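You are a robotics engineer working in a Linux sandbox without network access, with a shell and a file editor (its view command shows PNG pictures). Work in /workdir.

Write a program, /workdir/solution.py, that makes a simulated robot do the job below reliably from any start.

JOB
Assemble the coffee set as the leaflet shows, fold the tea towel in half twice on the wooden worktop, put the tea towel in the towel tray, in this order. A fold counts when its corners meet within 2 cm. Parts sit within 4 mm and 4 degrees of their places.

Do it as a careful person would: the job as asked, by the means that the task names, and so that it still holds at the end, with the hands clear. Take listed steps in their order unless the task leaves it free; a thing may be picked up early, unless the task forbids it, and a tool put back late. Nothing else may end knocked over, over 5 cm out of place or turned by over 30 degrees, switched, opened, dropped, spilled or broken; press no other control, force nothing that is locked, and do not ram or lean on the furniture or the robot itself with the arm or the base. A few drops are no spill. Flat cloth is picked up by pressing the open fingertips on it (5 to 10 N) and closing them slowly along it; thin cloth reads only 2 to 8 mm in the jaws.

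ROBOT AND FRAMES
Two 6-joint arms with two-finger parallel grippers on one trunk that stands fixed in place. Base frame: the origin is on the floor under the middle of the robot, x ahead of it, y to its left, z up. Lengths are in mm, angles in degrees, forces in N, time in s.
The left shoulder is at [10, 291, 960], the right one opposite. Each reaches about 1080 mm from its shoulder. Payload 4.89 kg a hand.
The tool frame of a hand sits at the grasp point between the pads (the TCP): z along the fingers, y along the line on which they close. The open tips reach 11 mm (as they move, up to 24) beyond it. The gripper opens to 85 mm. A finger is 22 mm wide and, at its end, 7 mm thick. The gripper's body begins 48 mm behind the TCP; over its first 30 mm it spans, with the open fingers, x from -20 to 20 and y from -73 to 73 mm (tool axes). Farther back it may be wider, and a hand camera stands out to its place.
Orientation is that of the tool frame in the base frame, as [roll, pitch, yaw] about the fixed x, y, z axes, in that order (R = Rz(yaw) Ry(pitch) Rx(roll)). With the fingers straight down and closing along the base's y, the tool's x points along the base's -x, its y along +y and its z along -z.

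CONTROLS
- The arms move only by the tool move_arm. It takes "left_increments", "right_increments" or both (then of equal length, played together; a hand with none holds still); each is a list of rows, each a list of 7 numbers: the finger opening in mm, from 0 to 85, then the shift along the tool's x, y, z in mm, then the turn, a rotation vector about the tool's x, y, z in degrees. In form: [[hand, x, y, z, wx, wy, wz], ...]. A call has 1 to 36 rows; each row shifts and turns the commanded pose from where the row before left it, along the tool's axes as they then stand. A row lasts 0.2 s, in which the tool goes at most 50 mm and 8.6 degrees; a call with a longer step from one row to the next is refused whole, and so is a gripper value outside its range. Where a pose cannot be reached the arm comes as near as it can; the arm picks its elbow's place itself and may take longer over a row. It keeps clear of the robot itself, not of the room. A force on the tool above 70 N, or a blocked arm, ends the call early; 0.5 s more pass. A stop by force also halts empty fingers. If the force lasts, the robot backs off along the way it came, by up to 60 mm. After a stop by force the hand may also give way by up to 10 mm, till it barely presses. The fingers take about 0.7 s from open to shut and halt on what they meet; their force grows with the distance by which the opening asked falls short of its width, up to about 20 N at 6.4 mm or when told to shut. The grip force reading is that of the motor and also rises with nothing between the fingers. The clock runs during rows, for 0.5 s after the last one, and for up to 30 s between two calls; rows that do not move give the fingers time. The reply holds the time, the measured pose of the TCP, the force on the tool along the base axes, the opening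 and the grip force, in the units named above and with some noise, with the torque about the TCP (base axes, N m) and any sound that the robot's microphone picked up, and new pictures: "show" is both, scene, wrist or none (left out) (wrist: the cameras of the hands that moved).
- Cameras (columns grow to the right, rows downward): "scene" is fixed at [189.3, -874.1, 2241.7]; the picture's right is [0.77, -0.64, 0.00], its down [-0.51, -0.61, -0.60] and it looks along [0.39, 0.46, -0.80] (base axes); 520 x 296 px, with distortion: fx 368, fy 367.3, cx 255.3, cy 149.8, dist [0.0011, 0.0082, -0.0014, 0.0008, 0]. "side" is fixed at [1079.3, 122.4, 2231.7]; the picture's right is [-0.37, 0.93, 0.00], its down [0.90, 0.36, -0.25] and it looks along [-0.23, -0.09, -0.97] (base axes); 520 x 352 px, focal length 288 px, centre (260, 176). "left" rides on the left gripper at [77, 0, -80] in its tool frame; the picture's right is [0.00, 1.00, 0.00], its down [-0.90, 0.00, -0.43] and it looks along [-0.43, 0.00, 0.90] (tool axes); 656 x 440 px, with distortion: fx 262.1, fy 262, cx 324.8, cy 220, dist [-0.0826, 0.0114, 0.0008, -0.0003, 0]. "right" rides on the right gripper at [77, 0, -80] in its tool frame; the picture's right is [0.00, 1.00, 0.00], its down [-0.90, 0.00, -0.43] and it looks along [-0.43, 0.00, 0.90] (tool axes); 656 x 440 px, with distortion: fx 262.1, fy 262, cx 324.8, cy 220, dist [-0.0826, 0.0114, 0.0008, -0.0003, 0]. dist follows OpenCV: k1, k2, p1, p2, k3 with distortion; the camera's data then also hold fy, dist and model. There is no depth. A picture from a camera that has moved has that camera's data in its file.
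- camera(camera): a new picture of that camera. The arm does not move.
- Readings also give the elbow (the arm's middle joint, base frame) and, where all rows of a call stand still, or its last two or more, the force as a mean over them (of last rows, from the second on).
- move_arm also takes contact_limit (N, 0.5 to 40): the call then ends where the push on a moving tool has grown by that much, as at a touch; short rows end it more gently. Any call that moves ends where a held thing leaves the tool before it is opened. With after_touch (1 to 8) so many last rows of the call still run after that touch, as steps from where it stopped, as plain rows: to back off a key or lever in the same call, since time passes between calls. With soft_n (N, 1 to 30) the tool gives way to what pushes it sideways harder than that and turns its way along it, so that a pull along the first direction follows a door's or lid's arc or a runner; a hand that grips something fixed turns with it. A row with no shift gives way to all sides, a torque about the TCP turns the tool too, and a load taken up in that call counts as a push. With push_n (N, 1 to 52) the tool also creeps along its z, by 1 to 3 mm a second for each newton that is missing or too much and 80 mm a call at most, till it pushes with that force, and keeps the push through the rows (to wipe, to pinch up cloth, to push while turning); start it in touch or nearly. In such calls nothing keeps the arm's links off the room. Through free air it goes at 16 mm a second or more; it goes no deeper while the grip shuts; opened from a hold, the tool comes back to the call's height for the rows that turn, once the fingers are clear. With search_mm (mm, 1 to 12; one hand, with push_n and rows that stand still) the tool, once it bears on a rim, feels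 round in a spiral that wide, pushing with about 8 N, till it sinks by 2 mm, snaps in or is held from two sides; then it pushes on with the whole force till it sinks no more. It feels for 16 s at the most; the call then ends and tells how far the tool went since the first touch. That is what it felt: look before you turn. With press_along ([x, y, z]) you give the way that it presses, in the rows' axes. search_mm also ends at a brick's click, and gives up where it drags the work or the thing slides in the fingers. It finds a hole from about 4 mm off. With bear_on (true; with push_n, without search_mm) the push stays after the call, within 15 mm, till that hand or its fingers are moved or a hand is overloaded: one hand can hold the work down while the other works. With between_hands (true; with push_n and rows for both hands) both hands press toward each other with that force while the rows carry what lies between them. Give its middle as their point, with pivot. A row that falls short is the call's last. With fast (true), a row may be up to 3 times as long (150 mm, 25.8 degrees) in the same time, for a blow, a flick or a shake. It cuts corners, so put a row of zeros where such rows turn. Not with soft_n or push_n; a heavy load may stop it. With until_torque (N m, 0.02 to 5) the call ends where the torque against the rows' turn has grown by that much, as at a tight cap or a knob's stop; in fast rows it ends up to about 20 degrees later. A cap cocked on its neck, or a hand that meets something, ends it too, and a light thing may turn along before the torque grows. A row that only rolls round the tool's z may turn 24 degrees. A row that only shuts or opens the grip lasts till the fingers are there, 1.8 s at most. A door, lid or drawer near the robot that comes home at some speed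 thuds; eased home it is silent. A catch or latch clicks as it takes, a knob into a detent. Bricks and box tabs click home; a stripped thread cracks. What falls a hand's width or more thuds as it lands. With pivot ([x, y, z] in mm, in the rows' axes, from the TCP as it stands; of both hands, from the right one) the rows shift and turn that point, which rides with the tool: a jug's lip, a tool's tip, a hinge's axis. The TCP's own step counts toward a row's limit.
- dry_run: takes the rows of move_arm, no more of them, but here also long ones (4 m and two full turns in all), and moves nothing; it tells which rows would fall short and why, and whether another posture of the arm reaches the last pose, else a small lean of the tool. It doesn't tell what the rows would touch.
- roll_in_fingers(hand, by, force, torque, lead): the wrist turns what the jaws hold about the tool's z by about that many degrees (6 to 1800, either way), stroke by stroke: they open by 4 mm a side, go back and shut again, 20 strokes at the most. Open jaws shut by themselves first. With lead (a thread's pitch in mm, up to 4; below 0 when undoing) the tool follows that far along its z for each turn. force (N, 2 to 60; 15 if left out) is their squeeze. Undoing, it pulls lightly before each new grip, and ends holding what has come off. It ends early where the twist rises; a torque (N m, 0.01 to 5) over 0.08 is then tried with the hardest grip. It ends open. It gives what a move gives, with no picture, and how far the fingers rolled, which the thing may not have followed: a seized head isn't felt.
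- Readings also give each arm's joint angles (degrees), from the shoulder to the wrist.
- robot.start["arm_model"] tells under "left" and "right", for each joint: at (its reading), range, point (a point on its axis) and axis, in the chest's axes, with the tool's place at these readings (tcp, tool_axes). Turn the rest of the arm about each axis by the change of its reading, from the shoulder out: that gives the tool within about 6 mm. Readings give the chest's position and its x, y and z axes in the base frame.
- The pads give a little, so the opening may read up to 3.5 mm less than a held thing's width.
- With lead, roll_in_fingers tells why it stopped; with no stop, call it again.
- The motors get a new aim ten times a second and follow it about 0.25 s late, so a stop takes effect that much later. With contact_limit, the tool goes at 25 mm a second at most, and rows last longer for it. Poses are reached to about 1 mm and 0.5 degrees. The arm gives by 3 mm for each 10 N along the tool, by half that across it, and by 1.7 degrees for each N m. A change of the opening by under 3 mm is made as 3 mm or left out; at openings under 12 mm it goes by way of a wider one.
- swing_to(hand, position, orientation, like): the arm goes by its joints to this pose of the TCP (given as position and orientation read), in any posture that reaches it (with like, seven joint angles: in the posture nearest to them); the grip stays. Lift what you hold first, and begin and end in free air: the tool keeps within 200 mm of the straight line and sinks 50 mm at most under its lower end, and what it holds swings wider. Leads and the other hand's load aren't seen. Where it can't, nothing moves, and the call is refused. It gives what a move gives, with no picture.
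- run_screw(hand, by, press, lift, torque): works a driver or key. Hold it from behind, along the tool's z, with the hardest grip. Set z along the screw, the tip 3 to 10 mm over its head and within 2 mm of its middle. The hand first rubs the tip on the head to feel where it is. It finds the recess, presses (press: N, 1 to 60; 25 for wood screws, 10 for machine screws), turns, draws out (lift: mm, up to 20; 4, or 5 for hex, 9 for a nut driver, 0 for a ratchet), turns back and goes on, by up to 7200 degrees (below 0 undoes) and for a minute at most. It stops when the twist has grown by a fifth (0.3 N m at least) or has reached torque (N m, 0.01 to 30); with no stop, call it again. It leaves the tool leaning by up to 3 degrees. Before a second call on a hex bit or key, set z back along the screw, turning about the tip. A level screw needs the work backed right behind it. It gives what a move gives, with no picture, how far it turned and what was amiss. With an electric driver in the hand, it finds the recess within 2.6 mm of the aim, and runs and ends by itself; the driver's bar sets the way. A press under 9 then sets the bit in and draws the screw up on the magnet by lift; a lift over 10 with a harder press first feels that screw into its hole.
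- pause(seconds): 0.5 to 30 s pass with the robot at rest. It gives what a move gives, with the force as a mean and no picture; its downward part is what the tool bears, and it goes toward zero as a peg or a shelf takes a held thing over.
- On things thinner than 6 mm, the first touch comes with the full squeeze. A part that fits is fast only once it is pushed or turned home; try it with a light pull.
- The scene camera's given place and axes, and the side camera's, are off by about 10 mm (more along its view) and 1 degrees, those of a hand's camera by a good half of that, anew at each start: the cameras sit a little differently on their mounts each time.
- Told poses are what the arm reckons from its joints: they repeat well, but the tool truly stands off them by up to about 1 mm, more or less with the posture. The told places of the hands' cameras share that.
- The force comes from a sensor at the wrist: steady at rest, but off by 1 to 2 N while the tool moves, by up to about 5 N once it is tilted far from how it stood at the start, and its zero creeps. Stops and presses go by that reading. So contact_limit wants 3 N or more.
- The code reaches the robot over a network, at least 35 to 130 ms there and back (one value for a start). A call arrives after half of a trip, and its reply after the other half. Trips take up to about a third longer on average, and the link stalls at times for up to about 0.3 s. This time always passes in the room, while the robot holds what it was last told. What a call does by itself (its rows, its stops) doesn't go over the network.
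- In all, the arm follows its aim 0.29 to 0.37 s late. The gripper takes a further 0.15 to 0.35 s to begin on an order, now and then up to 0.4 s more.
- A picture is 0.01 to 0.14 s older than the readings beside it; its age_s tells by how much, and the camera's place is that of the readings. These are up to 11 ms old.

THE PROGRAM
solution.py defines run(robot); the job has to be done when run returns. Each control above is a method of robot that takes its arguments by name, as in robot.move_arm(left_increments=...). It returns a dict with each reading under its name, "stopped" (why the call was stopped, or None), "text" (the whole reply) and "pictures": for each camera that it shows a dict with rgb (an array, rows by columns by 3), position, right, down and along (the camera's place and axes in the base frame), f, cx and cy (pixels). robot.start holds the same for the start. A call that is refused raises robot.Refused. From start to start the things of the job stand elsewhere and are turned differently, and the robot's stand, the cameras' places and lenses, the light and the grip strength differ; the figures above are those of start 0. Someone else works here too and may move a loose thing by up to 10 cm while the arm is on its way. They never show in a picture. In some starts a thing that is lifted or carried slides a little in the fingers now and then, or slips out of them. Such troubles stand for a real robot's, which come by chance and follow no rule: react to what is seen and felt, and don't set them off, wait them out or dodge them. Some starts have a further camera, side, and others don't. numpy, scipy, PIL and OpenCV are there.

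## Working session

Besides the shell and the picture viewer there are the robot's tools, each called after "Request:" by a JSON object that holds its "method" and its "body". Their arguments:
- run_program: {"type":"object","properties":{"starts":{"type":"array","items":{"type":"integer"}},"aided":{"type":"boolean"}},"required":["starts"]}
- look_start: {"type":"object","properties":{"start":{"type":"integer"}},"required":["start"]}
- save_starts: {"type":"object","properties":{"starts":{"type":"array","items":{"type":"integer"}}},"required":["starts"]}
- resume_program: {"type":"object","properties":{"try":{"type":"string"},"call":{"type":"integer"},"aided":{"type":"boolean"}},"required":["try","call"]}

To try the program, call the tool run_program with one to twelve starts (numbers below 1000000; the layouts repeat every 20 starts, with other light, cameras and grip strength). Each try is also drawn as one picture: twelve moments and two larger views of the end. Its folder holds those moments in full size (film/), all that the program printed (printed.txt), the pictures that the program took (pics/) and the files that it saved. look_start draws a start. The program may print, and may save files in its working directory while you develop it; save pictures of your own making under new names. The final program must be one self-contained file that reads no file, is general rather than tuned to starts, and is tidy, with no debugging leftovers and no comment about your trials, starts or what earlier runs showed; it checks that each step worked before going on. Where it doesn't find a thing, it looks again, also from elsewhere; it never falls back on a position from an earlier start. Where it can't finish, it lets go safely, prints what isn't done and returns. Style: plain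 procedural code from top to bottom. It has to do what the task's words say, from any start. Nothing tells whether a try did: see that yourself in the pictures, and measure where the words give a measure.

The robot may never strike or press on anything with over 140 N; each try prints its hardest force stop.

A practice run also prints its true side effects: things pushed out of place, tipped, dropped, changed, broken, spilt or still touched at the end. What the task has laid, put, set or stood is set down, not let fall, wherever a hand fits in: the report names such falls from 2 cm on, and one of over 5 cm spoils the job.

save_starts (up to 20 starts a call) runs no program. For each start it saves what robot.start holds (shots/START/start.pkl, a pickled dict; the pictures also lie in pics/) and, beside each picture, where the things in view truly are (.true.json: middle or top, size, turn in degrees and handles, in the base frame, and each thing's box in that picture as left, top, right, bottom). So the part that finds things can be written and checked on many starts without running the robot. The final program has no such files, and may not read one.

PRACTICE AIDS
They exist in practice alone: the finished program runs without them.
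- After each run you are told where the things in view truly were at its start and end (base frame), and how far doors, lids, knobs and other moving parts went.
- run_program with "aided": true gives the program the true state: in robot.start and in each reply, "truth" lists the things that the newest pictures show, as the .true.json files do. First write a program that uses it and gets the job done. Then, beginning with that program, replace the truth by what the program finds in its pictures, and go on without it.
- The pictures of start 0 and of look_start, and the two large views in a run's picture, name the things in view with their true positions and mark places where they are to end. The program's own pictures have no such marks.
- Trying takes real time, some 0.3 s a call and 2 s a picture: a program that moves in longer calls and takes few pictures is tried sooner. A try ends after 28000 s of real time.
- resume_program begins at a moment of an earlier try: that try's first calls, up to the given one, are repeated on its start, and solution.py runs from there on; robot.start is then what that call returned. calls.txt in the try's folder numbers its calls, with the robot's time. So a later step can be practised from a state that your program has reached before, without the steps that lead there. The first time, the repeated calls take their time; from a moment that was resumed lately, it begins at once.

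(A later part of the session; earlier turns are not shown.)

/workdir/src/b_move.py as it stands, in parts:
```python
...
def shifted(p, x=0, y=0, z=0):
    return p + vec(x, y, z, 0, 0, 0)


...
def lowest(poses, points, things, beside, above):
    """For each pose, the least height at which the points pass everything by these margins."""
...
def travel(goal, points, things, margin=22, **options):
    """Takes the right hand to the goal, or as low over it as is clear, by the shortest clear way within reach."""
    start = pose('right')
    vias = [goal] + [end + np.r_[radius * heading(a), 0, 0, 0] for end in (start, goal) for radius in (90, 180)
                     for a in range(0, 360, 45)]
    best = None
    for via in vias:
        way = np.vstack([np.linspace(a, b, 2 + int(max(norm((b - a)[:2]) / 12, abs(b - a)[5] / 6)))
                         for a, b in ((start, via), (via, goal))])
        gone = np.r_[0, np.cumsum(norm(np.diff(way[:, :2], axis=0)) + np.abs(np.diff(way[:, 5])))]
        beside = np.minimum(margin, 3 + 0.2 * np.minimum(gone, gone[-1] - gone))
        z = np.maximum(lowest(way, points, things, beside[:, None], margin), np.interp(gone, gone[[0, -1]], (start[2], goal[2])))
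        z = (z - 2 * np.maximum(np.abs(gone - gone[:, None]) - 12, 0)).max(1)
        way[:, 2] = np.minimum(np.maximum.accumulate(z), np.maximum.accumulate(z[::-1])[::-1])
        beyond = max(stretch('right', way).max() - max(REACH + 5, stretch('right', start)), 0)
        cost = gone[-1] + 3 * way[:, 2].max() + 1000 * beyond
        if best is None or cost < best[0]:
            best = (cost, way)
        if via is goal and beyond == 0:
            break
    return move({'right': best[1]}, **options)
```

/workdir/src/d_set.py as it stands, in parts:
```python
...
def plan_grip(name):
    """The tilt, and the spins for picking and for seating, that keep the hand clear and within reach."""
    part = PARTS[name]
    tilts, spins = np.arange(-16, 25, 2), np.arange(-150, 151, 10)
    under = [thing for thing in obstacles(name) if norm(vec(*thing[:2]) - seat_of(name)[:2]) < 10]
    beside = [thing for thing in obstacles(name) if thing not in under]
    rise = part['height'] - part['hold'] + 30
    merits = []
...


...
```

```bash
    for foot, opening, things in ((known[name], part['opening'], obstacles(name)), (seat_of(name), part['width'] + 12, beside)):
        poses = np.array([grip_pose(name, foot, tilt, spin) for tilt in tilts for spin in spins])
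        beyond = np.maximum(stretch('right', shifted(poses, z=max(rise, 70))), stretch('right', poses)) - REACH
        merit = np.minimum(clearance(poses, hull(opening), things), 16) - np.abs(poses[:, 5]) / 40 - 2 * np.maximum(beyond, 0)
        merits.append(merit.reshape(len(tilts), -1))
    k = (merits[0].max(1) + merits[1].max(1) - 0.4 * np.abs(tilts)).argmax()
    return tilts[k], spins[merits[0][k].argmax()], spins[merits[1][k].argmax()]


def hover_over(p, height):
    """A pose about so high over p that is clear of everything and within reach."""
    p = shifted(p, z=height)
    for _ in range(60):
        p[2] = max(p[2], lowest(p[None], hull(85), obstacles(), 24, 24)[0])
        if stretch('right', p) < REACH:
            break
        p[:2] += 4 * (vec(60, -420) - p[:2]) / norm(vec(60, -420) - p[:2])
    return p


def pick(name, loose):
    """Looks at a part from above and grips it; returns the tilt and the spin for seating it, or None."""
    part = PARTS[name]
    for _ in range(3):
        planned = {other: known[other] for other in loose}
        tilt, spin, seat_spin = plan_grip(name)
        hover = hover_over(grip_pose(name, known[name], tilt, spin), part['height'] - part['hold'] + 50)
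        travel(hover, hull(85), obstacles(), grip=85, rest=2, show='wrist')
        if name not in follow(view('right'), loose):
            return None
        if all(norm(known[other] - planned[other]) < 8 for other in loose):
            break
    p = grip_pose(name, known[name], tilt, spin)
    above = shifted(p, z=part['height'] - part['hold'] + 8)
    if not travel(above, hull(part['opening']), obstacles(name), margin=8, grip=part['opening'], step=25, rest=1):
        return None
    if move({'right': p}, step=10, contact_limit=5):
        stay(['right'], [max(part['width'] - 8, 0)])
        if holding(name):
            return tilt, seat_spin
    let_go(part['opening'], above[2] - pose('right')[2])
    return None


def holding(name):
    return -3.5 < width('right') - PARTS[name]['width'] < 2


def let_go(opening, rise):
    stay(['right'], [min(opening, 85)])
    move({'right': shifted(pose('right'), z=rise)}, step=12)


def board_in_place(name, load):
    """Whether what shows of the board past the held part is where it was."""
    v = view('right')
    outline = project(v, spread(pose('right')[None], load)[0])
    cv2.fillConvexPoly(v['free'], cv2.convexHull(np.int32(outline)), 0)
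    marks = [(CIRCLES[ring], known[ring]) for ring in RINGS]
    if list(PARTS).index(name) > 1:
        marks.append((CIRCLES['filter saucer'][:1], known['filter saucer']))
    fits = [spot([v], circles, foot, 6, least=0.25) + (foot,) for circles, foot in marks]
    return any(score > 0.4 and norm(seen - foot) < 3 for score, seen, foot in fits)


def set_down(name, foot, tilt, spin, held, load):
    """Carries the held part over a foot; returns the pose that sets it there, or None if it has slipped out."""
    p = posed(foot, tilt, spin)
    p = shifted(p, *-axes(p) @ held)
    arrived = travel(p, np.vstack([hull(PARTS[name]['width']), load]), obstacles(name), margin=12, step=22, rest=2, show='wrist')
    require(arrived or not holding(name), f'the {name} could not be carried to its place')
    return p if holding(name) else None


def put(name, tilt, spin):
    """Seats the held part, or puts it back if the board has been moved; tells whether it is seen in its place."""
    part = PARTS[name]
    start, source = pose('right'), known[name]
    R = axes(start)
    held = (source - start[:3]) @ R * (1, 0, 1)
    load = held + np.array([part['radius'] * heading(a) + (0, 0, z) for a in range(0, 360, 30) for z in (0, part['height'])]) @ R
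    target = seat_of(name)
    p = set_down(name, target, tilt, spin, held, load)
    if p is not None and not board_in_place(name, load):
        target = source
        p = set_down(name, target, tilt, start[5], held, load)
    if p is None:
        now.update(now['robot'].pause(seconds=1.5))
        return False
    move({'right': shifted(p, z=-6)}, step=4, contact_limit=4)
    known[name] = target
    clear = part['height'] - part['hold'] + 6
    if name == 'filter press':
        let_go(part['width'] + 4, clear)
        move({'right': shifted(pose('right'), z=20)}, grip=4, step=12)
    else:
        let_go(part['width'] + 12, clear)
    travel(hover_over(pose('right'), 30), hull(85), obstacles(), step=25)
    stay(['right'], [85, 85], show='wrist')
    return target is not source and is_seated([view('right')], name)


def is_seated(views, name):
    score, foot = spot(views, PRESS_KNOB if name == 'filter press' else CIRCLES[name], seat_of(name), 12)
    if score > 0.4:
        known[name] = foot
    return score > 0.4 and norm(foot - seat_of(name)) < 3.2


def assemble():
    for k, name in enumerate(PARTS):
        loose = list(PARTS)[k:]
        for attempt in range(6):
            if attempt:
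                look_again(loose)
            grip = pick(name, loose)
            if grip is not None and put(name, *grip):
                break
        else:
            raise RuntimeError(f'the {name} could not be seated')


E
cat > src/z_run.py <<'E'
# ---------------------------------------------------------------- the job

def run(robot):
    now.clear()
    now.update(robot.start, robot=robot, left_asked=85, right_asked=85)
    known.clear()
    known.update(left=np.zeros(6), right=np.zeros(6))
    try:
        first_look()
        assemble()
        travel(vec(*PARKED['right']), hull(85), obstacles())
    except (RuntimeError, robot.Refused) as failure:
        print('Not done:', failure)
E
cat > src/dbg.py <<'E'


# ======== debugging wrapper (not part of the final program)
import builtins, os, pickle, re, time, traceback
np.set_printoptions(precision=1, suppress=True, linewidth=220)
TRUE = {}; SHOTS = []; TAG = ['']
def log(*a):
    with open('log.txt', 'a') as f: builtins.print('%6.1f' % now.get('t', 0), *a, file=f)
def start_no():
    m = re.search(r'start(\d+)', os.getcwd()); return int(m.group(1)) if m else -1
def absorb():
    for t in now.get('truth') or []: TRUE[t['name']] = t
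def short(x):
    if isinstance(x, dict): return 'D'
    if isinstance(x, (list, tuple)): return '[' + ','.join(short(k) for k in x[:6]) + ']'
    if isinstance(x, np.ndarray): return str(x) if x.size <= 12 else 'A'
    if isinstance(x, (float, np.floating)): return '%.2f' % x
    return str(x)
def traced(name, args=2, after=None):
    f = globals()[name]
    def g(*a, **k):
        TAG.append(name + ' ' + ' '.join(x for x in a if isinstance(x, str))); t = time.process_time()
        try: r = f(*a, **k)
        finally: TAG.pop()
        log('#', name, *[short(x) for x in a[:args]], '->', short(r), 'cpu %.1f' % (time.process_time()-t), after(*a) if after else '')
        return r
    globals()[name] = g
_play = play
def play(paths, grips=None, **o):
    r = _play(paths, grips, **o); absorb()
    if not r or 'contact_limit' in o: log('  play', TAG[-1], r, now['stopped'], *[(h, str(pose(h)), 'to', str(paths[h][-1]), 'F', now[h+'_force'], 'w', width(h)) for h in paths])
    return r
_view = view
def view(hand):
    v = _view(hand)
    SHOTS.append(dict(tag=TAG[-1], hand=hand, pic=dict(now['pictures'][hand]), pose=pose(hand), truth=dict(TRUE), w=width(hand), t=now['t']))
    return v
def err(name):
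    if name not in TRUE or name not in known: return ''
    t = TRUE[name]; return 'err %s z%s tilt %s' % (known[name][:2]-t['centre'][:2], t['foot_top_z'], t['tilt'])
def inhand(name, *a):
    if name not in TRUE: return ''
    p = pose('right'); t = TRUE[name]
    return 'in hand %s held %s tilt %s w %s' % ((vec(*t['centre'])-(0, 0, PARTS[name]['height']/2)-p[:3])@axes(p), a[3], t['tilt'], width('right'))
def off(views, name):
    s = 'seen %s ' % (known[name]-seat_of(name))
    if name in TRUE:
        b = TRUE['serving board']; c = vec(*b['centre'])+heading(b['yaw'])*(45.5 if name == 'milk pot' else -33.5)
        s += 'true %s z%s tilt %s' % ((TRUE[name]['centre']-c)[:2], TRUE[name]['foot_top_z'], TRUE[name]['tilt'])
    return s
traced('calibrate', 0, lambda *a: (str(known['left']), str(known['right'])))
traced('find_front_edge', 0, lambda *a: TRUE.get('wooden worktop', {}).get('top'))
traced('find_leaflet', 0, lambda *a: TRUE.get('coffee set leaflet', {}).get('centre'))
traced('find_board', 0); traced('find_part', 2, lambda v, n: err(n)); traced('look_again', 1); traced('survey', 0)
traced('plan_grip'); traced('pick', 1, lambda n, l: (err(n), width('right'))); traced('set_down', 1, inhand)
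traced('board_in_place', 1); traced('is_seated', 2, off); traced('put', 1)
_run = run
def run(robot):
    try: _run(robot)
    except Exception: log('# crash', traceback.format_exc())
    log('# over')
    pickle.dump(dict(shots=SHOTS, known=known), open('shots.pkl', 'wb'))
def print(*a): log('# PRINT', *a)
E
cat > mk.sh <<'E'
#!/bin/sh
cd /workdir; cat src/[a-z]_*.py > main.py; cat main.py "$@" > solution.py; python3 -c "import ast;ast.parse(open('solution.py').read())"; wc -l main.py
E
chmod +x mk.sh; ./mk.sh src/dbg.py
cat > tmp/fake.py <<'E'
# offline check of the planners with the saved survey pictures
import sys,pickle,time; sys.path.insert(0,'/workdir')
import numpy as np, main as M
from main import *
np.set_printoptions(precision=1,suppress=True,linewidth=200)
def setpose(h,p):
    R=axes(p); now[h+'_position']=p[:3]-TIP*R[:,2]; now[h+'_orientation']=Rotation.from_matrix(R).as_euler('xyz',degrees=True)
def asview(k):
    now['pictures']={k['hand']:k['pic']}; now[k['hand']+'_grip_width']=k['w']; return view(k['hand'])
E
cat > tmp/t9.py <<'E'
import sys; sys.path.insert(0,'tmp')
from fake import *
def fplay(paths,grips=None,**o):
    for h,w in paths.items():
        c=np.vstack([pose(h),w]); R=axes(c); tcp=c[:,:3]-24*R[:,:,2]
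        assert norm(np.diff(tcp,axis=0)).max()<50 and np.degrees(Rotation.from_matrix(R[:-1].transpose(0,2,1)@R[1:]).magnitude()).max()<8.6
        OUT.append('%d rows z%.0f s%.0f'%(len(w),w[:,2].max(),stretch(h,w).max())); setpose(h,w[-1])
    return True
M.play=fplay
for s in (24,34,35,29,25):
    sh=pickle.load(open(f'runs/020_start{s}/shots.pkl','rb')); vs=[asview(k) for k in sh[:5]]
    known.clear(); known.update(left=np.zeros(6),right=np.zeros(6)); t=time.time()
    print(s,calibrate(vs),known['right'],time.time()-t); known['edge']=find_front_edge(vs)
    print([find_part(vs,n) for n in PARTS],find_board(vs),known['edge'],find_leaflet(vs),time.time()-t); known['leaflet']=find_leaflet(vs)
    setpose('right',viewpoint(*SURVEY['right'][4])); assert norm(pose('right')-viewpoint(*SURVEY['right'][4]))<1e-6
    for n,part in PARTS.items():
        OUT=[]; t=time.time(); tilt,a,b=plan_grip(n); p=grip_pose(n,known[n],tilt,a)
        travel(hover_over(p,part['height']-part['hold']+50),hull(85),obstacles())
        travel(shifted(p,z=part['height']-part['hold']+8),hull(part['opening']),obstacles(n),margin=8,step=25)
        setpose('right',p); R=axes(p); held=(known[n]-p[:3])@R
        load=held+np.array([part['radius']*heading(a)+(0,0,z) for a in range(0,360,30) for z in (0,part['height'])])@R
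        now['right_grip_width']=part['width']; q=set_down(n,seat_of(n),tilt,b,held,load); dz=pose('right')[2]-q[2]
        cl=clearance(q[None],hull(part['width']+12),obstacles(n))[0]
        known[n]=seat_of(n); setpose('right',shifted(q,z=part['height']-part['hold']+6)); travel(hover_over(pose('right'),30),hull(85),obstacles(),step=25)
        print('  ',n,tilt,a,b,OUT,'dz %.0f cl %.0f'%(dz,cl),'%.1fs'%(time.time()-t))
E
python3 tmp/t9.py
```

```text
639 main.py
24 True [-3.5 -1.  12.6 -0.6  0.  -0.6] 1.1561086177825928
[np.True_, np.True_, np.True_, np.True_, np.True_, np.True_] True 575.0 967.5 3.514963388442993
   tasting glass 0 0 0 ['7 rows z1152 s807', '8 rows z1029 s792', '9 rows z968 s780', '2 rows z1019 s737'] dz 17 cl 36 0.5s
   filter saucer 0 0 0 ['4 rows z1010 s734', '1 rows z972 s728', '11 rows z993 s730', '2 rows z1025 s739'] dz 18 cl 17 0.3s
   filter chamber 4 0 0 ['6 rows z1023 s804', '1 rows z1009 s807', '15 rows z1034 s780', '2 rows z1074 s743'] dz 22 cl 17 0.3s
   filter press 0 0 0 ['6 rows z1066 s715', '1 rows z1005 s568', '15 rows z1085 s768', '2 rows z1069 s760'] dz 61 cl 0 0.3s
   filter lid 0 0 0 ['6 rows z1060 s738', '1 rows z992 s637', '15 rows z1070 s760', '2 rows z1098 s775'] dz 18 cl 10 0.3s
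   milk pot 0 0 150 ['5 rows z1085 s741', '1 rows z1009 s597', '31 rows z971 s786', '10 rows z1073 s803'] dz 17 cl 7 0.7s
34 True [ 1.1 -1.5 -8.4  0.4 -0.6  0.5] 1.11784029006958
[np.True_, np.True_, np.True_, np.True_, np.True_, np.True_] True 575.0 979.5 3.209315776824951
   tasting glass 12 20 0 ['7 rows z1151 s804', '8 rows z1029 s795', '14 rows z968 s780', '2 rows z1020 s687'] dz 17 cl 34 0.5s
   filter saucer 0 0 0 ['5 rows z1013 s685', '1 rows z971 s680', '12 rows z993 s735', '2 rows z1025 s748'] dz 18 cl 17 0.3s
   filter chamber 0 0 0 ['6 rows z1023 s737', '1 rows z1009 s709', '15 rows z1034 s752', '2 rows z1074 s771'] dz 22 cl 18 0.3s
   filter press 0 0 0 ['6 rows z1065 s742', '1 rows z1005 s602', '16 rows z1085 s776', '2 rows z1069 s769'] dz 61 cl 0 0.3s
   filter lid 0 0 0 ['5 rows z1059 s737', '1 rows z993 s605', '13 rows z1070 s769', '2 rows z1098 s783'] dz 18 cl 10 0.3s
   milk pot -2 0 -130 ['6 rows z1088 s753', '1 rows z1008 s592', '26 rows z973 s798', '9 rows z1074 s804'] dz 17 cl 4 0.8s
35 True [ 7.3 -4.2 -7.8  0.2 -0.4  0.4] 1.1865763664245605
[np.True_, np.True_, np.True_, np.True_, np.True_, np.True_] True 575.0 983.5 3.3976476192474365
   tasting glass 0 0 0 ['7 rows z1152 s751', '1 rows z1032 s598', '14 rows z968 s785', '2 rows z1019 s805'] dz 17 cl 36 0.3s
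   filter saucer 4 0 0 ['8 rows z1015 s794', '1 rows z970 s751', '17 rows z994 s776', '2 rows z1026 s788'] dz 18 cl 17 0.3s
   filter chamber 6 0 0 ['4 rows z1023 s781', '1 rows z1009 s767', '12 rows z1034 s781', '2 rows z1074 s799'] dz 22 cl 17 0.3s
   filter press 8 0 0 ['5 rows z1063 s767', '1 rows z1006 s642', '15 rows z1085 s794', '2 rows z1069 s786'] dz 61 cl 0 0.3s
   filter lid 10 0 0 ['5 rows z1059 s757', '1 rows z995 s637', '13 rows z1072 s778', '2 rows z1100 s791'] dz 18 cl 10 0.3s
   milk pot 2 0 -60 ['8 rows z1092 s765', '1 rows z1007 s577', '21 rows z1024 s779', '2 rows z996 s790'] dz 37 cl 11 0.3s
29 True [ 1.  -5.1 12.7 -0.4  0.1  0.3] 1.155890941619873
[np.True_, np.True_, np.True_, np.True_, np.True_, np.True_] True 626.0 1025.5 3.4990906715393066
   tasting glass 0 0 0 ['11 rows z1157 s763', '1 rows z1029 s682', '11 rows z968 s769', '2 rows z1019 s789'] dz 17 cl 36 0.3s
   filter saucer 0 0 0 ['4 rows z1010 s787', '1 rows z971 s784', '11 rows z993 s785', '2 rows z1025 s791'] dz 18 cl 17 0.3s
   filter chamber 4 0 0 ['4 rows z1022 s792', '1 rows z1009 s792', '12 rows z1034 s785', '2 rows z1074 s793'] dz 22 cl 17 0.3s
   filter press 4 0 0 ['5 rows z1064 s757', '1 rows z1006 s608', '14 rows z1085 s798', '2 rows z1069 s791'] dz 61 cl 0 0.3s
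   filter lid 8 0 0 ['10 rows z1064 s772', '1 rows z991 s655', '21 rows z1071 s772', '2 rows z1100 s786'] dz 18 cl 10 0.3s
   milk pot 2 0 0 ['6 rows z1089 s760', '1 rows z1008 s626', '9 rows z947 s677', '2 rows z996 s697'] dz 17 cl 11 0.3s
25 True [ 1.3 -7.3  6.3  0.6  0.3 -0.1] 1.186370849609375
[np.True_, np.True_, np.True_, np.True_, np.True_, np.True_] True 574.0 976.5 3.434300184249878
   tasting glass 0 0 0 ['6 rows z1149 s773', '1 rows z1033 s756', '9 rows z968 s719', '2 rows z1019 s674'] dz 17 cl 36 0.4s
   filter saucer 0 0 0 ['6 rows z1014 s664', '1 rows z970 s632', '14 rows z993 s662', '2 rows z1025 s677'] dz 18 cl 17 0.3s
   filter chamber 0 0 0 ['6 rows z1023 s778', '1 rows z1009 s778', '15 rows z1034 s748', '2 rows z1074 s702'] dz 22 cl 18 0.3s
   filter press 0 0 0 ['8 rows z1067 s774', '1 rows z1004 s774', '20 rows z1085 s751', '2 rows z1069 s699'] dz 61 cl 0 0.3s
   filter lid 0 0 0 ['6 rows z1059 s672', '1 rows z992 s545', '15 rows z1070 s700', '2 rows z1098 s715'] dz 18 cl 10 0.3s
   milk pot 2 0 -70 ['4 rows z1081 s687', '1 rows z1013 s608', '13 rows z971 s668', '2 rows z996 s688'] dz 17 cl 11 0.3s
```

```bash
cd /workdir; python3 - <<'E'
import re
s=open('src/b_move.py').read()
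old=s[s.index("        z = np.maximum(lowest(way"):s.index("        beyond = max(stretch")]
new='''        floor = lowest(way, points, things, beside[:, None], margin)
        z = (floor - 2 * np.maximum(np.abs(gone - gone[:, None]) - 12, 0)).max(1)
        z = np.maximum(z, np.interp(gone, gone[[0, -1]], (start[2], goal[2])))
        way[:, 2] = np.minimum(np.maximum.accumulate(z), np.maximum.accumulate(z[::-1])[::-1])
        way = np.vstack([way, shifted(goal, z=max(floor[-1] - goal[2], 0))])
'''
s=s.replace(old,new); open('src/b_move.py','w').write(s)
s=open('src/d_set.py').read()
s=s.replace("np.arange(-150, 151, 10)","np.arange(-170, 171, 10)")
s=s.replace("""        merit = np.minimum(clearance""","""        wrist = np.degrees(np.arctan2(foot[1] + 420, foot[0] - 60)) - 10 - poses[:, 5]
        beyond = np.maximum(beyond, np.abs(wrist) - 166)
        merit = np.minimum(clearance""")
open('src/d_set.py','w').write(s)
E
./mk.sh src/dbg.py; python3 tmp/t9.py | grep 'pot\|glass'
```

```text
643 main.py
   tasting glass 0 0 0 ['7 rows z1146 s804', '2 rows z1004 s797', '9 rows z968 s780', '2 rows z1019 s737'] dz 17 cl 36 0.4s
   milk pot 0 0 -160 ['5 rows z1079 s739', '2 rows z981 s582', '30 rows z1024 s794', '2 rows z996 s800'] dz 17 cl 7 0.6s
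   tasting glass 12 20 0 ['7 rows z1146 s802', '2 rows z1004 s798', '14 rows z968 s780', '2 rows z1020 s687'] dz 17 cl 34 0.4s
   milk pot -2 0 -130 ['6 rows z1082 s751', '2 rows z981 s578', '26 rows z973 s798', '5 rows z1074 s804'] dz 17 cl 4 0.6s
   tasting glass 0 0 0 ['8 rows z1148 s752', '2 rows z1004 s582', '14 rows z968 s785', '2 rows z1019 s805'] dz 17 cl 36 0.4s
   milk pot 2 0 -60 ['8 rows z1088 s763', '2 rows z981 s564', '22 rows z1024 s780', '2 rows z996 s790'] dz 17 cl 11 0.4s
   tasting glass 0 0 0 ['11 rows z1153 s761', '2 rows z1004 s670', '11 rows z968 s769', '2 rows z1019 s789'] dz 17 cl 36 0.4s
   milk pot 2 0 0 ['6 rows z1084 s758', '2 rows z981 s613', '9 rows z947 s677', '2 rows z996 s697'] dz 17 cl 11 0.4s
   tasting glass 0 0 0 ['6 rows z1143 s769', '2 rows z1004 s743', '9 rows z968 s719', '2 rows z1019 s674'] dz 17 cl 36 0.4s
   milk pot 2 0 -70 ['4 rows z1074 s683', '2 rows z981 s592', '13 rows z971 s668', '2 rows z996 s688'] dz 17 cl 11 0.4s
```

Request:
{"method": "run_program", "body": {"starts": [40,41,42,43,44,45,46,47,48,49,54,55], "aided": true}}

```text
start 40: the program ran to its end; ended at 156 s after 68 calls; force stops 0; side effects: none; picture: runs/021_start40/film.png
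truly, at the start (base frame, mm): serving board middle [790.0, -372.0, 916.0], turned -84.0 degrees; tasting glass middle [705.0, -215.0, 945.0], turned 51.0 degrees; filter saucer middle [912.0, -424.0, 919.0], turned -157.0 degrees; filter chamber middle [664.0, -522.0, 936.0], turned 176.0 degrees; filter press middle [765.0, -549.0, 930.0], turned -149.0 degrees; filter lid middle [666.0, -414.0, 923.0], turned 2.0 degrees; milk pot middle [814.0, -162.0, 932.0], turned -63.0 degrees; tea towel middle [883.0, 91.0, 911.0], its own corners [[720.0, -110.0, 911.0], [1021.0, -120.0, 911.0], [1039.0, 283.0, 911.0], [738.0, 292.0, 911.0]], 100% lying open; wooden worktop top [890.0, -9.0, 910.0], turned -90.0 degrees; towel tray top [823.0, 460.0, 914.0], turned -91.0 degrees
truly, at the end (base frame, mm): serving board middle [790.0, -372.0, 916.0], turned -84.0 degrees; tasting glass middle [787.0, -340.0, 953.0], turned 51.0 degrees; filter saucer middle [787.0, -340.0, 991.0], turned -154.0 degrees; filter chamber middle [787.0, -341.0, 1015.0], turned 176.0 degrees; filter press middle [787.0, -342.0, 1013.0], turned -150.0 degrees; filter lid middle [787.0, -341.0, 1049.0], turned 2.0 degrees; milk pot middle [795.0, -419.0, 940.0], turned 16.0 degrees; tea towel middle [883.0, 91.0, 911.0], its own corners [[720.0, -110.0, 911.0], [1021.0, -120.0, 911.0], [1039.0, 283.0, 911.0], [738.0, 292.0, 911.0]], 100% lying open; wooden worktop top [890.0, -9.0, 910.0], turned -90.0 degrees; towel tray top [823.0, 460.0, 914.0], turned -91.0 degrees
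truly, parts that move: top sink unit drawer slides from 0 (shut) to 475 (open) mm: 0 at the start, 0 to 0 on the way, 0 at the end; second sink unit drawer slides from 0 (shut) to 475 (open) mm: 0 at the start, 0 to 0 on the way, 0 at the end

start 41: the program ran to its end; ended at 150 s after 68 calls; force stops 0; side effects: none; picture: runs/021_start41/film.png
truly, at the start (base frame, mm): serving board middle [823.0, -336.0, 916.0], turned -90.0 degrees; tasting glass middle [685.0, -167.0, 945.0], turned 176.0 degrees; filter saucer middle [814.0, -481.0, 919.0], turned 101.0 degrees; filter chamber middle [874.0, -136.0, 936.0], turned -98.0 degrees; filter press middle [677.0, -425.0, 931.0], turned 18.0 degrees; filter lid middle [600.0, -231.0, 923.0], turned 169.0 degrees; milk pot middle [695.0, -351.0, 932.0], turned -22.0 degrees; tea towel middle [806.0, 114.0, 911.0], its own corners [[650.0, -93.0, 911.0], [952.0, -92.0, 911.0], [955.0, 311.0, 911.0], [654.0, 310.0, 911.0]], 100% lying open; wooden worktop top [890.0, 41.0, 910.0], turned -90.0 degrees; towel tray top [769.0, 494.0, 914.0], turned -91.0 degrees
truly, at the end (base frame, mm): serving board middle [823.0, -336.0, 916.0], turned -90.0 degrees; tasting glass middle [823.0, -304.0, 953.0], turned 177.0 degrees; filter saucer middle [823.0, -304.0, 991.0], turned 67.0 degrees; filter chamber middle [824.0, -303.0, 1015.0], turned -93.0 degrees; filter press middle [822.0, -304.0, 1013.0], turned 16.0 degrees; filter lid middle [823.0, -303.0, 1049.0], turned 169.0 degrees; milk pot middle [824.0, -382.0, 940.0], turned 54.0 degrees; tea towel middle [806.0, 114.0, 911.0], its own corners [[650.0, -93.0, 911.0], [952.0, -92.0, 911.0], [955.0, 311.0, 911.0], [654.0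, 310.0, 911.0]], 100% lying open; wooden worktop top [890.0, 41.0, 910.0], turned -90.0 degrees; towel tray top [769.0, 494.0, 914.0], turned -91.0 degrees; towel tray middle [769.0, 494.0, 925.0], turned -91.0 degrees
truly, parts that move: top sink unit drawer slides from 0 (shut) to 475 (open) mm: 0 at the start, 0 to 0 on the way, 0 at the end; second sink unit drawer slides from 0 (shut) to 475 (open) mm: 0 at the start, 0 to 0 on the way, 0 at the end

start 42: the program ran to its end; ended at 153 s after 68 calls; force stops 0; side effects: none; picture: runs/021_start42/film.png
truly, at the start (base frame, mm): serving board middle [737.0, -395.0, 916.0], turned -85.0 degrees; tasting glass middle [905.0, -456.0, 945.0], turned 89.0 degrees; filter saucer middle [837.0, -570.0, 919.0], turned -160.0 degrees; filter chamber middle [891.0, -311.0, 936.0], turned -90.0 degrees; filter press middle [638.0, -535.0, 930.0], turned -180.0 degrees; filter lid middle [624.0, -246.0, 923.0], turned 11.0 degrees; milk pot middle [862.0, -215.0, 932.0], turned -155.0 degrees; tea towel middle [817.0, 44.0, 911.0], its own corners [[659.0, -161.0, 911.0], [961.0, -163.0, 911.0], [968.0, 240.0, 911.0], [667.0, 241.0, 911.0]], 100% lying open; wooden worktop top [890.0, -59.0, 910.0], turned -90.0 degrees; towel tray top [803.0, 401.0, 914.0], turned -89.0 degrees
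truly, at the end (base frame, mm): serving board middle [737.0, -395.0, 916.0], turned -85.0 degrees; tasting glass middle [735.0, -361.0, 953.0], turned 90.0 degrees; filter saucer middle [735.0, -361.0, 991.0], turned -160.0 degrees; filter chamber middle [735.0, -361.0, 1015.0], turned -90.0 degrees; filter press middle [734.0, -361.0, 1013.0], turned -180.0 degrees; filter lid middle [735.0, -361.0, 1049.0], turned 11.0 degrees; milk pot middle [740.0, -439.0, 940.0], turned -85.0 degrees; tea towel middle [817.0, 44.0, 911.0], its own corners [[659.0, -161.0, 911.0], [961.0, -163.0, 911.0], [968.0, 240.0, 911.0], [667.0, 241.0, 911.0]], 100% lying open; wooden worktop top [890.0, -59.0, 910.0], turned -90.0 degrees; towel tray top [803.0, 401.0, 914.0], turned -89.0 degrees; towel tray middle [803.0, 401.0, 925.0], turned -89.0 degrees
truly, parts that move: top sink unit drawer slides from 0 (shut) to 475 (open) mm: 0 at the start, 0 to 0 on the way, 0 at the end; tap spout turns from 0 (shut) to 60 (open) degrees: 0 at the start, 0 to 0 on the way, 0 at the end; second sink unit drawer slides from 0 (shut) to 475 (open) mm: 0 at the start, 0 to 0 on the way, 0 at the end

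start 43: the program ran to its end; ended at 233 s after 103 calls; force stops 0; side effects: none; picture: runs/021_start43/film.png
truly, at the start (base frame, mm): serving board middle [835.0, -463.0, 916.0], turned 2.0 degrees; tasting glass middle [868.0, -94.0, 945.0], turned 155.0 degrees; filter saucer middle [651.0, -368.0, 919.0], turned 98.0 degrees; filter chamber middle [810.0, -204.0, 936.0], turned -73.0 degrees; filter press middle [876.0, -298.0, 930.0], turned 118.0 degrees; filter lid middle [718.0, -151.0, 923.0], turned 35.0 degrees; milk pot middle [781.0, -290.0, 932.0], turned 107.0 degrees; tea towel middle [870.0, 151.0, 911.0], its own corners [[712.0, -54.0, 911.0], [1013.0, -57.0, 911.0], [1022.0, 346.0, 911.0], [721.0, 348.0, 911.0]], 100% lying open; wooden worktop top [890.0, 41.0, 910.0], turned -90.0 degrees; towel tray top [860.0, 504.0, 914.0], turned -86.0 degrees
truly, at the end (base frame, mm): serving board middle [835.0, -463.0, 916.0], turned 2.0 degrees; tasting glass middle [802.0, -463.0, 953.0], turned 155.0 degrees; filter saucer middle [802.0, -464.0, 991.0], turned 98.0 degrees; filter chamber middle [803.0, -464.0, 1015.0], turned -73.0 degrees; filter press middle [803.0, -465.0, 1013.0], turned 118.0 degrees; filter lid middle [802.0, -463.0, 1049.0], turned 35.0 degrees; milk pot middle [883.0, -461.0, 940.0], turned -54.0 degrees; tea towel middle [870.0, 151.0, 911.0], its own corners [[712.0, -54.0, 911.0], [1013.0, -57.0, 911.0], [1022.0, 346.0, 911.0], [721.0, 348.0, 911.0]], 100% lying open; wooden worktop top [890.0, 41.0, 910.0], turned -90.0 degrees; towel tray top [860.0, 504.0, 914.0], turned -86.0 degrees
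truly, parts that move: top sink unit drawer slides from 0 (shut) to 475 (open) mm: 0 at the start, 0 to 0 on the way, 0 at the end; second sink unit drawer slides from 0 (shut) to 475 (open) mm: 0 at the start, 0 to 0 on the way, 0 at the end

start 44: the program ran to its end; ended at 236 s after 102 calls; force stops 0; side effects: none; picture: runs/021_start44/film.png
truly, at the start (base frame, mm): serving board middle [862.0, -352.0, 916.0], turned 1.0 degrees; tasting glass middle [890.0, -250.0, 945.0], turned -90.0 degrees; filter saucer middle [842.0, -479.0, 919.0], turned -65.0 degrees; filter chamber middle [887.0, -138.0, 936.0], turned -100.0 degrees; filter press middle [650.0, -429.0, 930.0], turned -34.0 degrees; filter lid middle [696.0, -191.0, 924.0], turned 53.0 degrees; milk pot middle [673.0, -327.0, 932.0], turned -60.0 degrees; tea towel middle [870.0, 101.0, 911.0], its own corners [[712.0, -104.0, 911.0], [1013.0, -107.0, 911.0], [1022.0, 296.0, 911.0], [721.0, 298.0, 911.0]], 100% lying open; wooden worktop top [890.0, -9.0, 910.0], turned -90.0 degrees; towel tray top [819.0, 444.0, 914.0], turned -91.0 degrees
truly, at the end (base frame, mm): serving board middle [862.0, -352.0, 916.0], turned 1.0 degrees; tasting glass middle [830.0, -352.0, 953.0], turned -90.0 degrees; filter saucer middle [829.0, -352.0, 991.0], turned -68.0 degrees; filter chamber middle [829.0, -352.0, 1015.0], turned -100.0 degrees; filter press middle [828.0, -352.0, 1013.0], turned -34.0 degrees; filter lid middle [829.0, -353.0, 1049.0], turned 54.0 degrees; milk pot middle [907.0, -352.0, 940.0], turned 141.0 degrees; tea towel middle [870.0, 101.0, 911.0], its own corners [[712.0, -104.0, 911.0], [1013.0, -107.0, 911.0], [1022.0, 296.0, 911.0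], [721.0, 298.0, 911.0]], 100% lying open; wooden worktop top [890.0, -9.0, 910.0], turned -90.0 degrees; towel tray top [819.0, 444.0, 914.0], turned -91.0 degrees
truly, parts that move: top sink unit drawer slides from 0 (shut) to 475 (open) mm: 0 at the start, 0 to 0 on the way, 0 at the end; second sink unit drawer slides from 0 (shut) to 475 (open) mm: 0 at the start, 0 to 0 on the way, 0 at the end

start 45: the program ran to its end; ended at 150 s after 68 calls; force stops 0; side effects: none; picture: runs/021_start45/film.png
truly, at the start (base frame, mm): serving board middle [729.0, -168.0, 916.0], turned 91.0 degrees; tasting glass middle [831.0, -256.0, 945.0], turned -168.0 degrees; filter saucer middle [742.0, -406.0, 919.0], turned 61.0 degrees; filter chamber middle [880.0, -356.0, 936.0], turned 9.0 degrees; filter press middle [879.0, -472.0, 930.0], turned 14.0 degrees; filter lid middle [631.0, -369.0, 923.0], turned -136.0 degrees; milk pot middle [641.0, -143.0, 932.0], turned 74.0 degrees; tea towel middle [870.0, 151.0, 911.0], its own corners [[712.0, -54.0, 911.0], [1013.0, -57.0, 911.0], [1022.0, 346.0, 911.0], [721.0, 348.0, 911.0]], 100% lying open; wooden worktop top [890.0, 41.0, 910.0], turned -90.0 degrees; towel tray top [758.0, 507.0, 914.0], turned -96.0 degrees
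truly, at the end (base frame, mm): serving board middle [729.0, -168.0, 916.0], turned 91.0 degrees; tasting glass middle [729.0, -201.0, 953.0], turned -168.0 degrees; filter saucer middle [729.0, -201.0, 991.0], turned 61.0 degrees; filter chamber middle [729.0, -200.0, 1015.0], turned 8.0 degrees; filter press middle [728.0, -200.0, 1013.0], turned 14.0 degrees; filter lid middle [729.0, -201.0, 1049.0], turned -137.0 degrees; milk pot middle [728.0, -122.0, 940.0], turned 5.0 degrees; tea towel middle [870.0, 151.0, 911.0], its own corners [[712.0, -54.0, 911.0], [1013.0, -57.0, 911.0], [1022.0, 346.0, 911.0], [721.0, 348.0, 911.0]], 100% lying open; wooden worktop top [890.0, 41.0, 910.0], turned -90.0 degrees; towel tray top [758.0, 507.0, 914.0], turned -96.0 degrees; towel tray middle [758.0, 507.0, 925.0], turned -96.0 degrees
truly, parts that move: top sink unit drawer slides from 0 (shut) to 475 (open) mm: 0 at the start, 0 to 0 on the way, 0 at the end; second sink unit drawer slides from 0 (shut) to 475 (open) mm: 0 at the start, 0 to 0 on the way, 0 at the end

start 46: the program ran to its end; ended at 142 s after 68 calls; force stops 0; side effects: none; picture: runs/021_start46/film.png
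truly, at the start (base frame, mm): serving board middle [795.0, -364.0, 916.0], turned -99.0 degrees; tasting glass middle [906.0, -289.0, 945.0], turned -164.0 degrees; filter saucer middle [816.0, -512.0, 919.0], turned 9.0 degrees; filter chamber middle [808.0, -159.0, 936.0], turned 131.0 degrees; filter press middle [692.0, -501.0, 931.0], turned 27.0 degrees; filter lid middle [898.0, -374.0, 923.0], turned -174.0 degrees; milk pot middle [658.0, -427.0, 932.0], turned -5.0 degrees; tea towel middle [870.0, 101.0, 911.0], its own corners [[712.0, -104.0, 911.0], [1013.0, -107.0, 911.0], [1022.0, 296.0, 911.0], [721.0, 298.0, 911.0]], 100% lying open; wooden worktop top [890.0, -9.0, 910.0], turned -90.0 degrees; towel tray top [762.0, 459.0, 914.0], turned -91.0 degrees
truly, at the end (base frame, mm): serving board middle [795.0, -364.0, 916.0], turned -99.0 degrees; tasting glass middle [801.0, -331.0, 953.0], turned -164.0 degrees; filter saucer middle [800.0, -331.0, 991.0], turned 39.0 degrees; filter chamber middle [801.0, -331.0, 1015.0], turned 131.0 degrees; filter press middle [800.0, -332.0, 1013.0], turned 27.0 degrees; filter lid middle [801.0, -331.0, 1049.0], turned -103.0 degrees; milk pot middle [789.0, -409.0, 940.0], turned 53.0 degrees; tea towel middle [870.0, 101.0, 911.0], its own corners [[712.0, -104.0, 911.0], [1013.0, -107.0, 911.0], [1022.0, 296.0, 911.0], [721.0, 298.0, 911.0]], 100% lying open; wooden worktop top [890.0, -9.0, 910.0], turned -90.0 degrees; towel tray top [762.0, 459.0, 914.0], turned -91.0 degrees; towel tray middle [762.0, 459.0, 925.0], turned -91.0 degrees
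truly, parts that move: top sink unit drawer slides from 0 (shut) to 475 (open) mm: 0 at the start, 0 to 0 on the way, 0 at the end; second sink unit drawer slides from 0 (shut) to 475 (open) mm: 0 at the start, 0 to 0 on the way, 0 at the end

start 47: the program ran to its end; ended at 150 s after 68 calls; force stops 0; side effects: none; picture: runs/021_start47/film.png
truly, at the start (base frame, mm): serving board middle [767.0, -365.0, 916.0], turned -86.0 degrees; tasting glass middle [894.0, -133.0, 945.0], turned -158.0 degrees; filter saucer middle [898.0, -448.0, 919.0], turned -156.0 degrees; filter chamber middle [754.0, -94.0, 936.0], turned 22.0 degrees; filter press middle [663.0, -223.0, 930.0], turned -34.0 degrees; filter lid middle [648.0, -435.0, 923.0], turned -45.0 degrees; milk pot middle [893.0, -236.0, 932.0], turned -39.0 degrees; tea towel middle [870.0, 151.0, 911.0], its own corners [[712.0, -54.0, 911.0], [1013.0, -57.0, 911.0], [1022.0, 346.0, 911.0], [721.0, 348.0, 911.0]], 100% lying open; wooden worktop top [890.0, 41.0, 910.0], turned -90.0 degrees; towel tray top [760.0, 500.0, 914.0], turned -89.0 degrees
truly, at the end (base frame, mm): serving board middle [767.0, -365.0, 916.0], turned -86.0 degrees; tasting glass middle [766.0, -333.0, 953.0], turned -158.0 degrees; filter saucer middle [766.0, -332.0, 991.0], turned -155.0 degrees; filter chamber middle [767.0, -331.0, 1015.0], turned 22.0 degrees; filter press middle [766.0, -331.0, 1013.0], turned -34.0 degrees; filter lid middle [766.0, -331.0, 1049.0], turned -45.0 degrees; milk pot middle [772.0, -412.0, 940.0], turned 38.0 degrees; tea towel middle [870.0, 151.0, 911.0], its own corners [[712.0, -54.0, 911.0], [1013.0, -57.0, 911.0], [1022.0, 346.0, 911.0],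 [721.0, 348.0, 911.0]], 100% lying open; wooden worktop top [890.0, 41.0, 910.0], turned -90.0 degrees; towel tray top [760.0, 500.0, 914.0], turned -89.0 degrees; towel tray middle [760.0, 500.0, 925.0], turned -89.0 degrees
truly, parts that move: top sink unit drawer slides from 0 (shut) to 475 (open) mm: 0 at the start, 0 to 0 on the way, 0 at the end; second sink unit drawer slides from 0 (shut) to 475 (open) mm: 0 at the start, 0 to 0 on the way, 0 at the end

start 48: the program ran to its end; ended at 147 s after 68 calls; force stops 0; side effects: none; picture: runs/021_start48/film.png
truly, at the start (base frame, mm): serving board middle [720.0, -336.0, 916.0], turned -104.0 degrees; tasting glass middle [823.0, -106.0, 945.0], turned -80.0 degrees; filter saucer middle [891.0, -313.0, 919.0], turned 146.0 degrees; filter chamber middle [715.0, -121.0, 936.0], turned -63.0 degrees; filter press middle [844.0, -462.0, 930.0], turned 3.0 degrees; filter lid middle [711.0, -478.0, 924.0], turned -116.0 degrees; milk pot middle [610.0, -330.0, 932.0], turned 122.0 degrees; tea towel middle [866.0, 135.0, 911.0], its own corners [[708.0, -71.0, 911.0], [1009.0, -71.0, 915.0], [1017.0, 331.0, 911.0], [716.0, 332.0, 911.0]], 100% lying open; wooden worktop top [890.0, 41.0, 910.0], turned -90.0 degrees; towel tray top [751.0, 505.0, 914.0], turned -90.0 degrees
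truly, at the end (base frame, mm): serving board middle [720.0, -336.0, 916.0], turned -104.0 degrees; tasting glass middle [728.0, -305.0, 953.0], turned -80.0 degrees; filter saucer middle [728.0, -305.0, 991.0], turned 147.0 degrees; filter chamber middle [729.0, -305.0, 1015.0], turned -63.0 degrees; filter press middle [729.0, -305.0, 1013.0], turned 3.0 degrees; filter lid middle [729.0, -305.0, 1049.0], turned -117.0 degrees; milk pot middle [709.0, -381.0, 940.0], turned -178.0 degrees; tea towel middle [866.0, 135.0, 911.0], its own corners [[708.0, -71.0, 911.0], [1009.0, -71.0, 915.0], [1017.0, 331.0, 911.0], [716.0, 332.0, 911.0]], 100% lying open; wooden worktop top [890.0, 41.0, 910.0], turned -90.0 degrees; towel tray top [751.0, 505.0, 914.0], turned -90.0 degrees; towel tray middle [751.0, 505.0, 925.0], turned -90.0 degrees
truly, parts that move: top sink unit drawer slides from 0 (shut) to 475 (open) mm: 0 at the start, 0 to 0 on the way, 0 at the end; second sink unit drawer slides from 0 (shut) to 475 (open) mm: 0 at the start, 0 to 0 on the way, 0 at the end

start 49: the program ran to its end; ended at 181 s after 81 calls; force stops 0; side effects: none; picture: runs/021_start49/film.png
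truly, at the start (base frame, mm): serving board middle [855.0, -398.0, 916.0], turned 175.0 degrees; tasting glass middle [760.0, -509.0, 945.0], turned -176.0 degrees; filter saucer middle [895.0, -539.0, 919.0], turned -87.0 degrees; filter chamber middle [901.0, -257.0, 936.0], turned 9.0 degrees; filter press middle [717.0, -391.0, 930.0], turned 162.0 degrees; filter lid middle [714.0, -83.0, 923.0], turned -3.0 degrees; milk pot middle [715.0, -301.0, 932.0], turned 67.0 degrees; tea towel middle [920.0, 101.0, 911.0], its own corners [[762.0, -104.0, 911.0], [1063.0, -107.0, 911.0], [1072.0, 296.0, 911.0], [771.0, 298.0, 911.0]], 100% lying open; wooden worktop top [940.0, -9.0, 910.0], turned -90.0 degrees; towel tray top [811.0, 447.0, 914.0], turned -91.0 degrees
truly, at the end (base frame, mm): serving board middle [855.0, -398.0, 916.0], turned 175.0 degrees; tasting glass middle [889.0, -401.0, 953.0], turned -175.0 degrees; filter saucer middle [888.0, -401.0, 991.0], turned -87.0 degrees; filter chamber middle [888.0, -401.0, 1015.0], turned -40.0 degrees; filter press middle [887.0, -401.0, 1013.0], turned 162.0 degrees; filter lid middle [888.0, -401.0, 1049.0], turned -3.0 degrees; milk pot middle [809.0, -395.0, 940.0], turned 70.0 degrees; tea towel middle [920.0, 101.0, 911.0], its own corners [[762.0, -104.0, 911.0], [1063.0, -107.0, 911.0], [1072.0, 296.0, 911.0], [771.0, 298.0, 911.0]], 100% lying open; wooden worktop top [940.0, -9.0, 910.0], turned -90.0 degrees; towel tray top [811.0, 447.0, 914.0], turned -91.0 degrees; towel tray middle [811.0, 447.0, 925.0], turned -91.0 degrees
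truly, parts that move: top sink unit drawer slides from 0 (shut) to 475 (open) mm: 0 at the start, 0 to 0 on the way, 0 at the end; second sink unit drawer slides from 0 (shut) to 475 (open) mm: 0 at the start, 0 to 0 on the way, 0 at the end

start 54: the program ran to its end; ended at 264 s after 112 calls; force stops 0; side effects: none; picture: runs/021_start54/film.png
truly, at the start (base frame, mm): serving board middle [869.0, -322.0, 916.0], turned 18.0 degrees; tasting glass middle [921.0, -117.0, 945.0], turned -178.0 degrees; filter saucer middle [792.0, -478.0, 919.0], turned 9.0 degrees; filter chamber middle [743.0, -117.0, 936.0], turned -103.0 degrees; filter press middle [687.0, -474.0, 931.0], turned -75.0 degrees; filter lid middle [698.0, -381.0, 924.0], turned -99.0 degrees; milk pot middle [654.0, -306.0, 932.0], turned -29.0 degrees; tea towel middle [872.0, 142.0, 911.0], its own corners [[708.0, -58.0, 911.0], [1009.0, -69.0, 911.0], [1029.0, 333.0, 911.0], [728.0, 344.0, 911.0]], 100% lying open; wooden worktop top [890.0, 41.0, 910.0], turned -90.0 degrees; towel tray top [766.0, 503.0, 914.0], turned -95.0 degrees
truly, at the end (base frame, mm): serving board middle [869.0, -322.0, 916.0], turned 18.0 degrees; tasting glass middle [838.0, -331.0, 953.0], turned 162.0 degrees; filter saucer middle [792.0, -471.0, 919.0], turned 9.0 degrees; filter chamber middle [743.0, -117.0, 936.0], turned -103.0 degrees; filter press middle [687.0, -474.0, 931.0], turned -75.0 degrees; filter lid middle [698.0, -381.0, 924.0], turned -99.0 degrees; milk pot middle [654.0, -306.0, 932.0], turned -29.0 degrees; tea towel middle [872.0, 142.0, 911.0], its own corners [[708.0, -58.0, 911.0], [1009.0, -69.0, 911.0], [1029.0, 333.0, 911.0], [728.0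, 344.0, 911.0]], 100% lying open; wooden worktop top [890.0, 41.0, 910.0], turned -90.0 degrees; towel tray top [766.0, 503.0, 914.0], turned -95.0 degrees; coffee set leaflet middle [1076.0, -287.0, 1043.0], turned -90.0 degrees; towel tray middle [766.0, 503.0, 925.0], turned -95.0 degrees; top sink unit drawer middle [822.0, -104.0, 777.0], slid to 0.0 (shut 0.0, open 475.0)
truly, parts that move: top sink unit drawer slides from 0 (shut) to 475 (open) mm: 0 at the start, 0 to 0 on the way, 0 at the end; second sink unit drawer slides from 0 (shut) to 475 (open) mm: 0 at the start, 0 to 0 on the way, 0 at the end

start 55: the program ran to its end; ended at 149 s after 68 calls; force stops 0; side effects: none; picture: runs/021_start55/film.png
truly, at the start (base frame, mm): serving board middle [884.0, -240.0, 916.0], turned 105.0 degrees; tasting glass middle [661.0, -336.0, 945.0], turned 40.0 degrees; filter saucer middle [879.0, -547.0, 919.0], turned -64.0 degrees; filter chamber middle [902.0, -427.0, 936.0], turned -100.0 degrees; filter press middle [779.0, -416.0, 930.0], turned -161.0 degrees; filter lid middle [757.0, -214.0, 923.0], turned 54.0 degrees; milk pot middle [671.0, -425.0, 932.0], turned 17.0 degrees; tea towel middle [870.0, 101.0, 911.0], its own corners [[712.0, -104.0, 911.0], [1013.0, -107.0, 911.0], [1022.0, 296.0, 911.0], [721.0, 298.0, 911.0]], 100% lying open; wooden worktop top [890.0, -9.0, 910.0], turned -90.0 degrees; towel tray top [777.0, 450.0, 914.0], turned -93.0 degrees
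truly, at the end (base frame, mm): serving board middle [884.0, -240.0, 916.0], turned 105.0 degrees; tasting glass middle [893.0, -272.0, 953.0], turned 39.0 degrees; filter saucer middle [893.0, -273.0, 991.0], turned -64.0 degrees; filter chamber middle [892.0, -273.0, 1015.0], turned -100.0 degrees; filter press middle [892.0, -273.0, 1013.0], turned -162.0 degrees; filter lid middle [893.0, -273.0, 1049.0], turned 54.0 degrees; milk pot middle [872.0, -195.0, 940.0], turned -45.0 degrees; tea towel middle [870.0, 101.0, 911.0], its own corners [[712.0, -104.0, 911.0], [1013.0, -107.0, 911.0], [1022.0, 296.0, 911.0], [721.0, 298.0, 911.0]], 100% lying open; wooden worktop top [890.0, -9.0, 910.0], turned -90.0 degrees; towel tray top [777.0, 450.0, 914.0], turned -93.0 degrees; towel tray middle [777.0, 450.0, 925.0], turned -93.0 degrees
truly, parts that move: top sink unit drawer slides from 0 (shut) to 475 (open) mm: 0 at the start, 0 to 0 on the way, 0 at the end; second sink unit drawer slides from 0 (shut) to 475 (open) mm: 0 at the start, 0 to 0 on the way, 0 at the end
```

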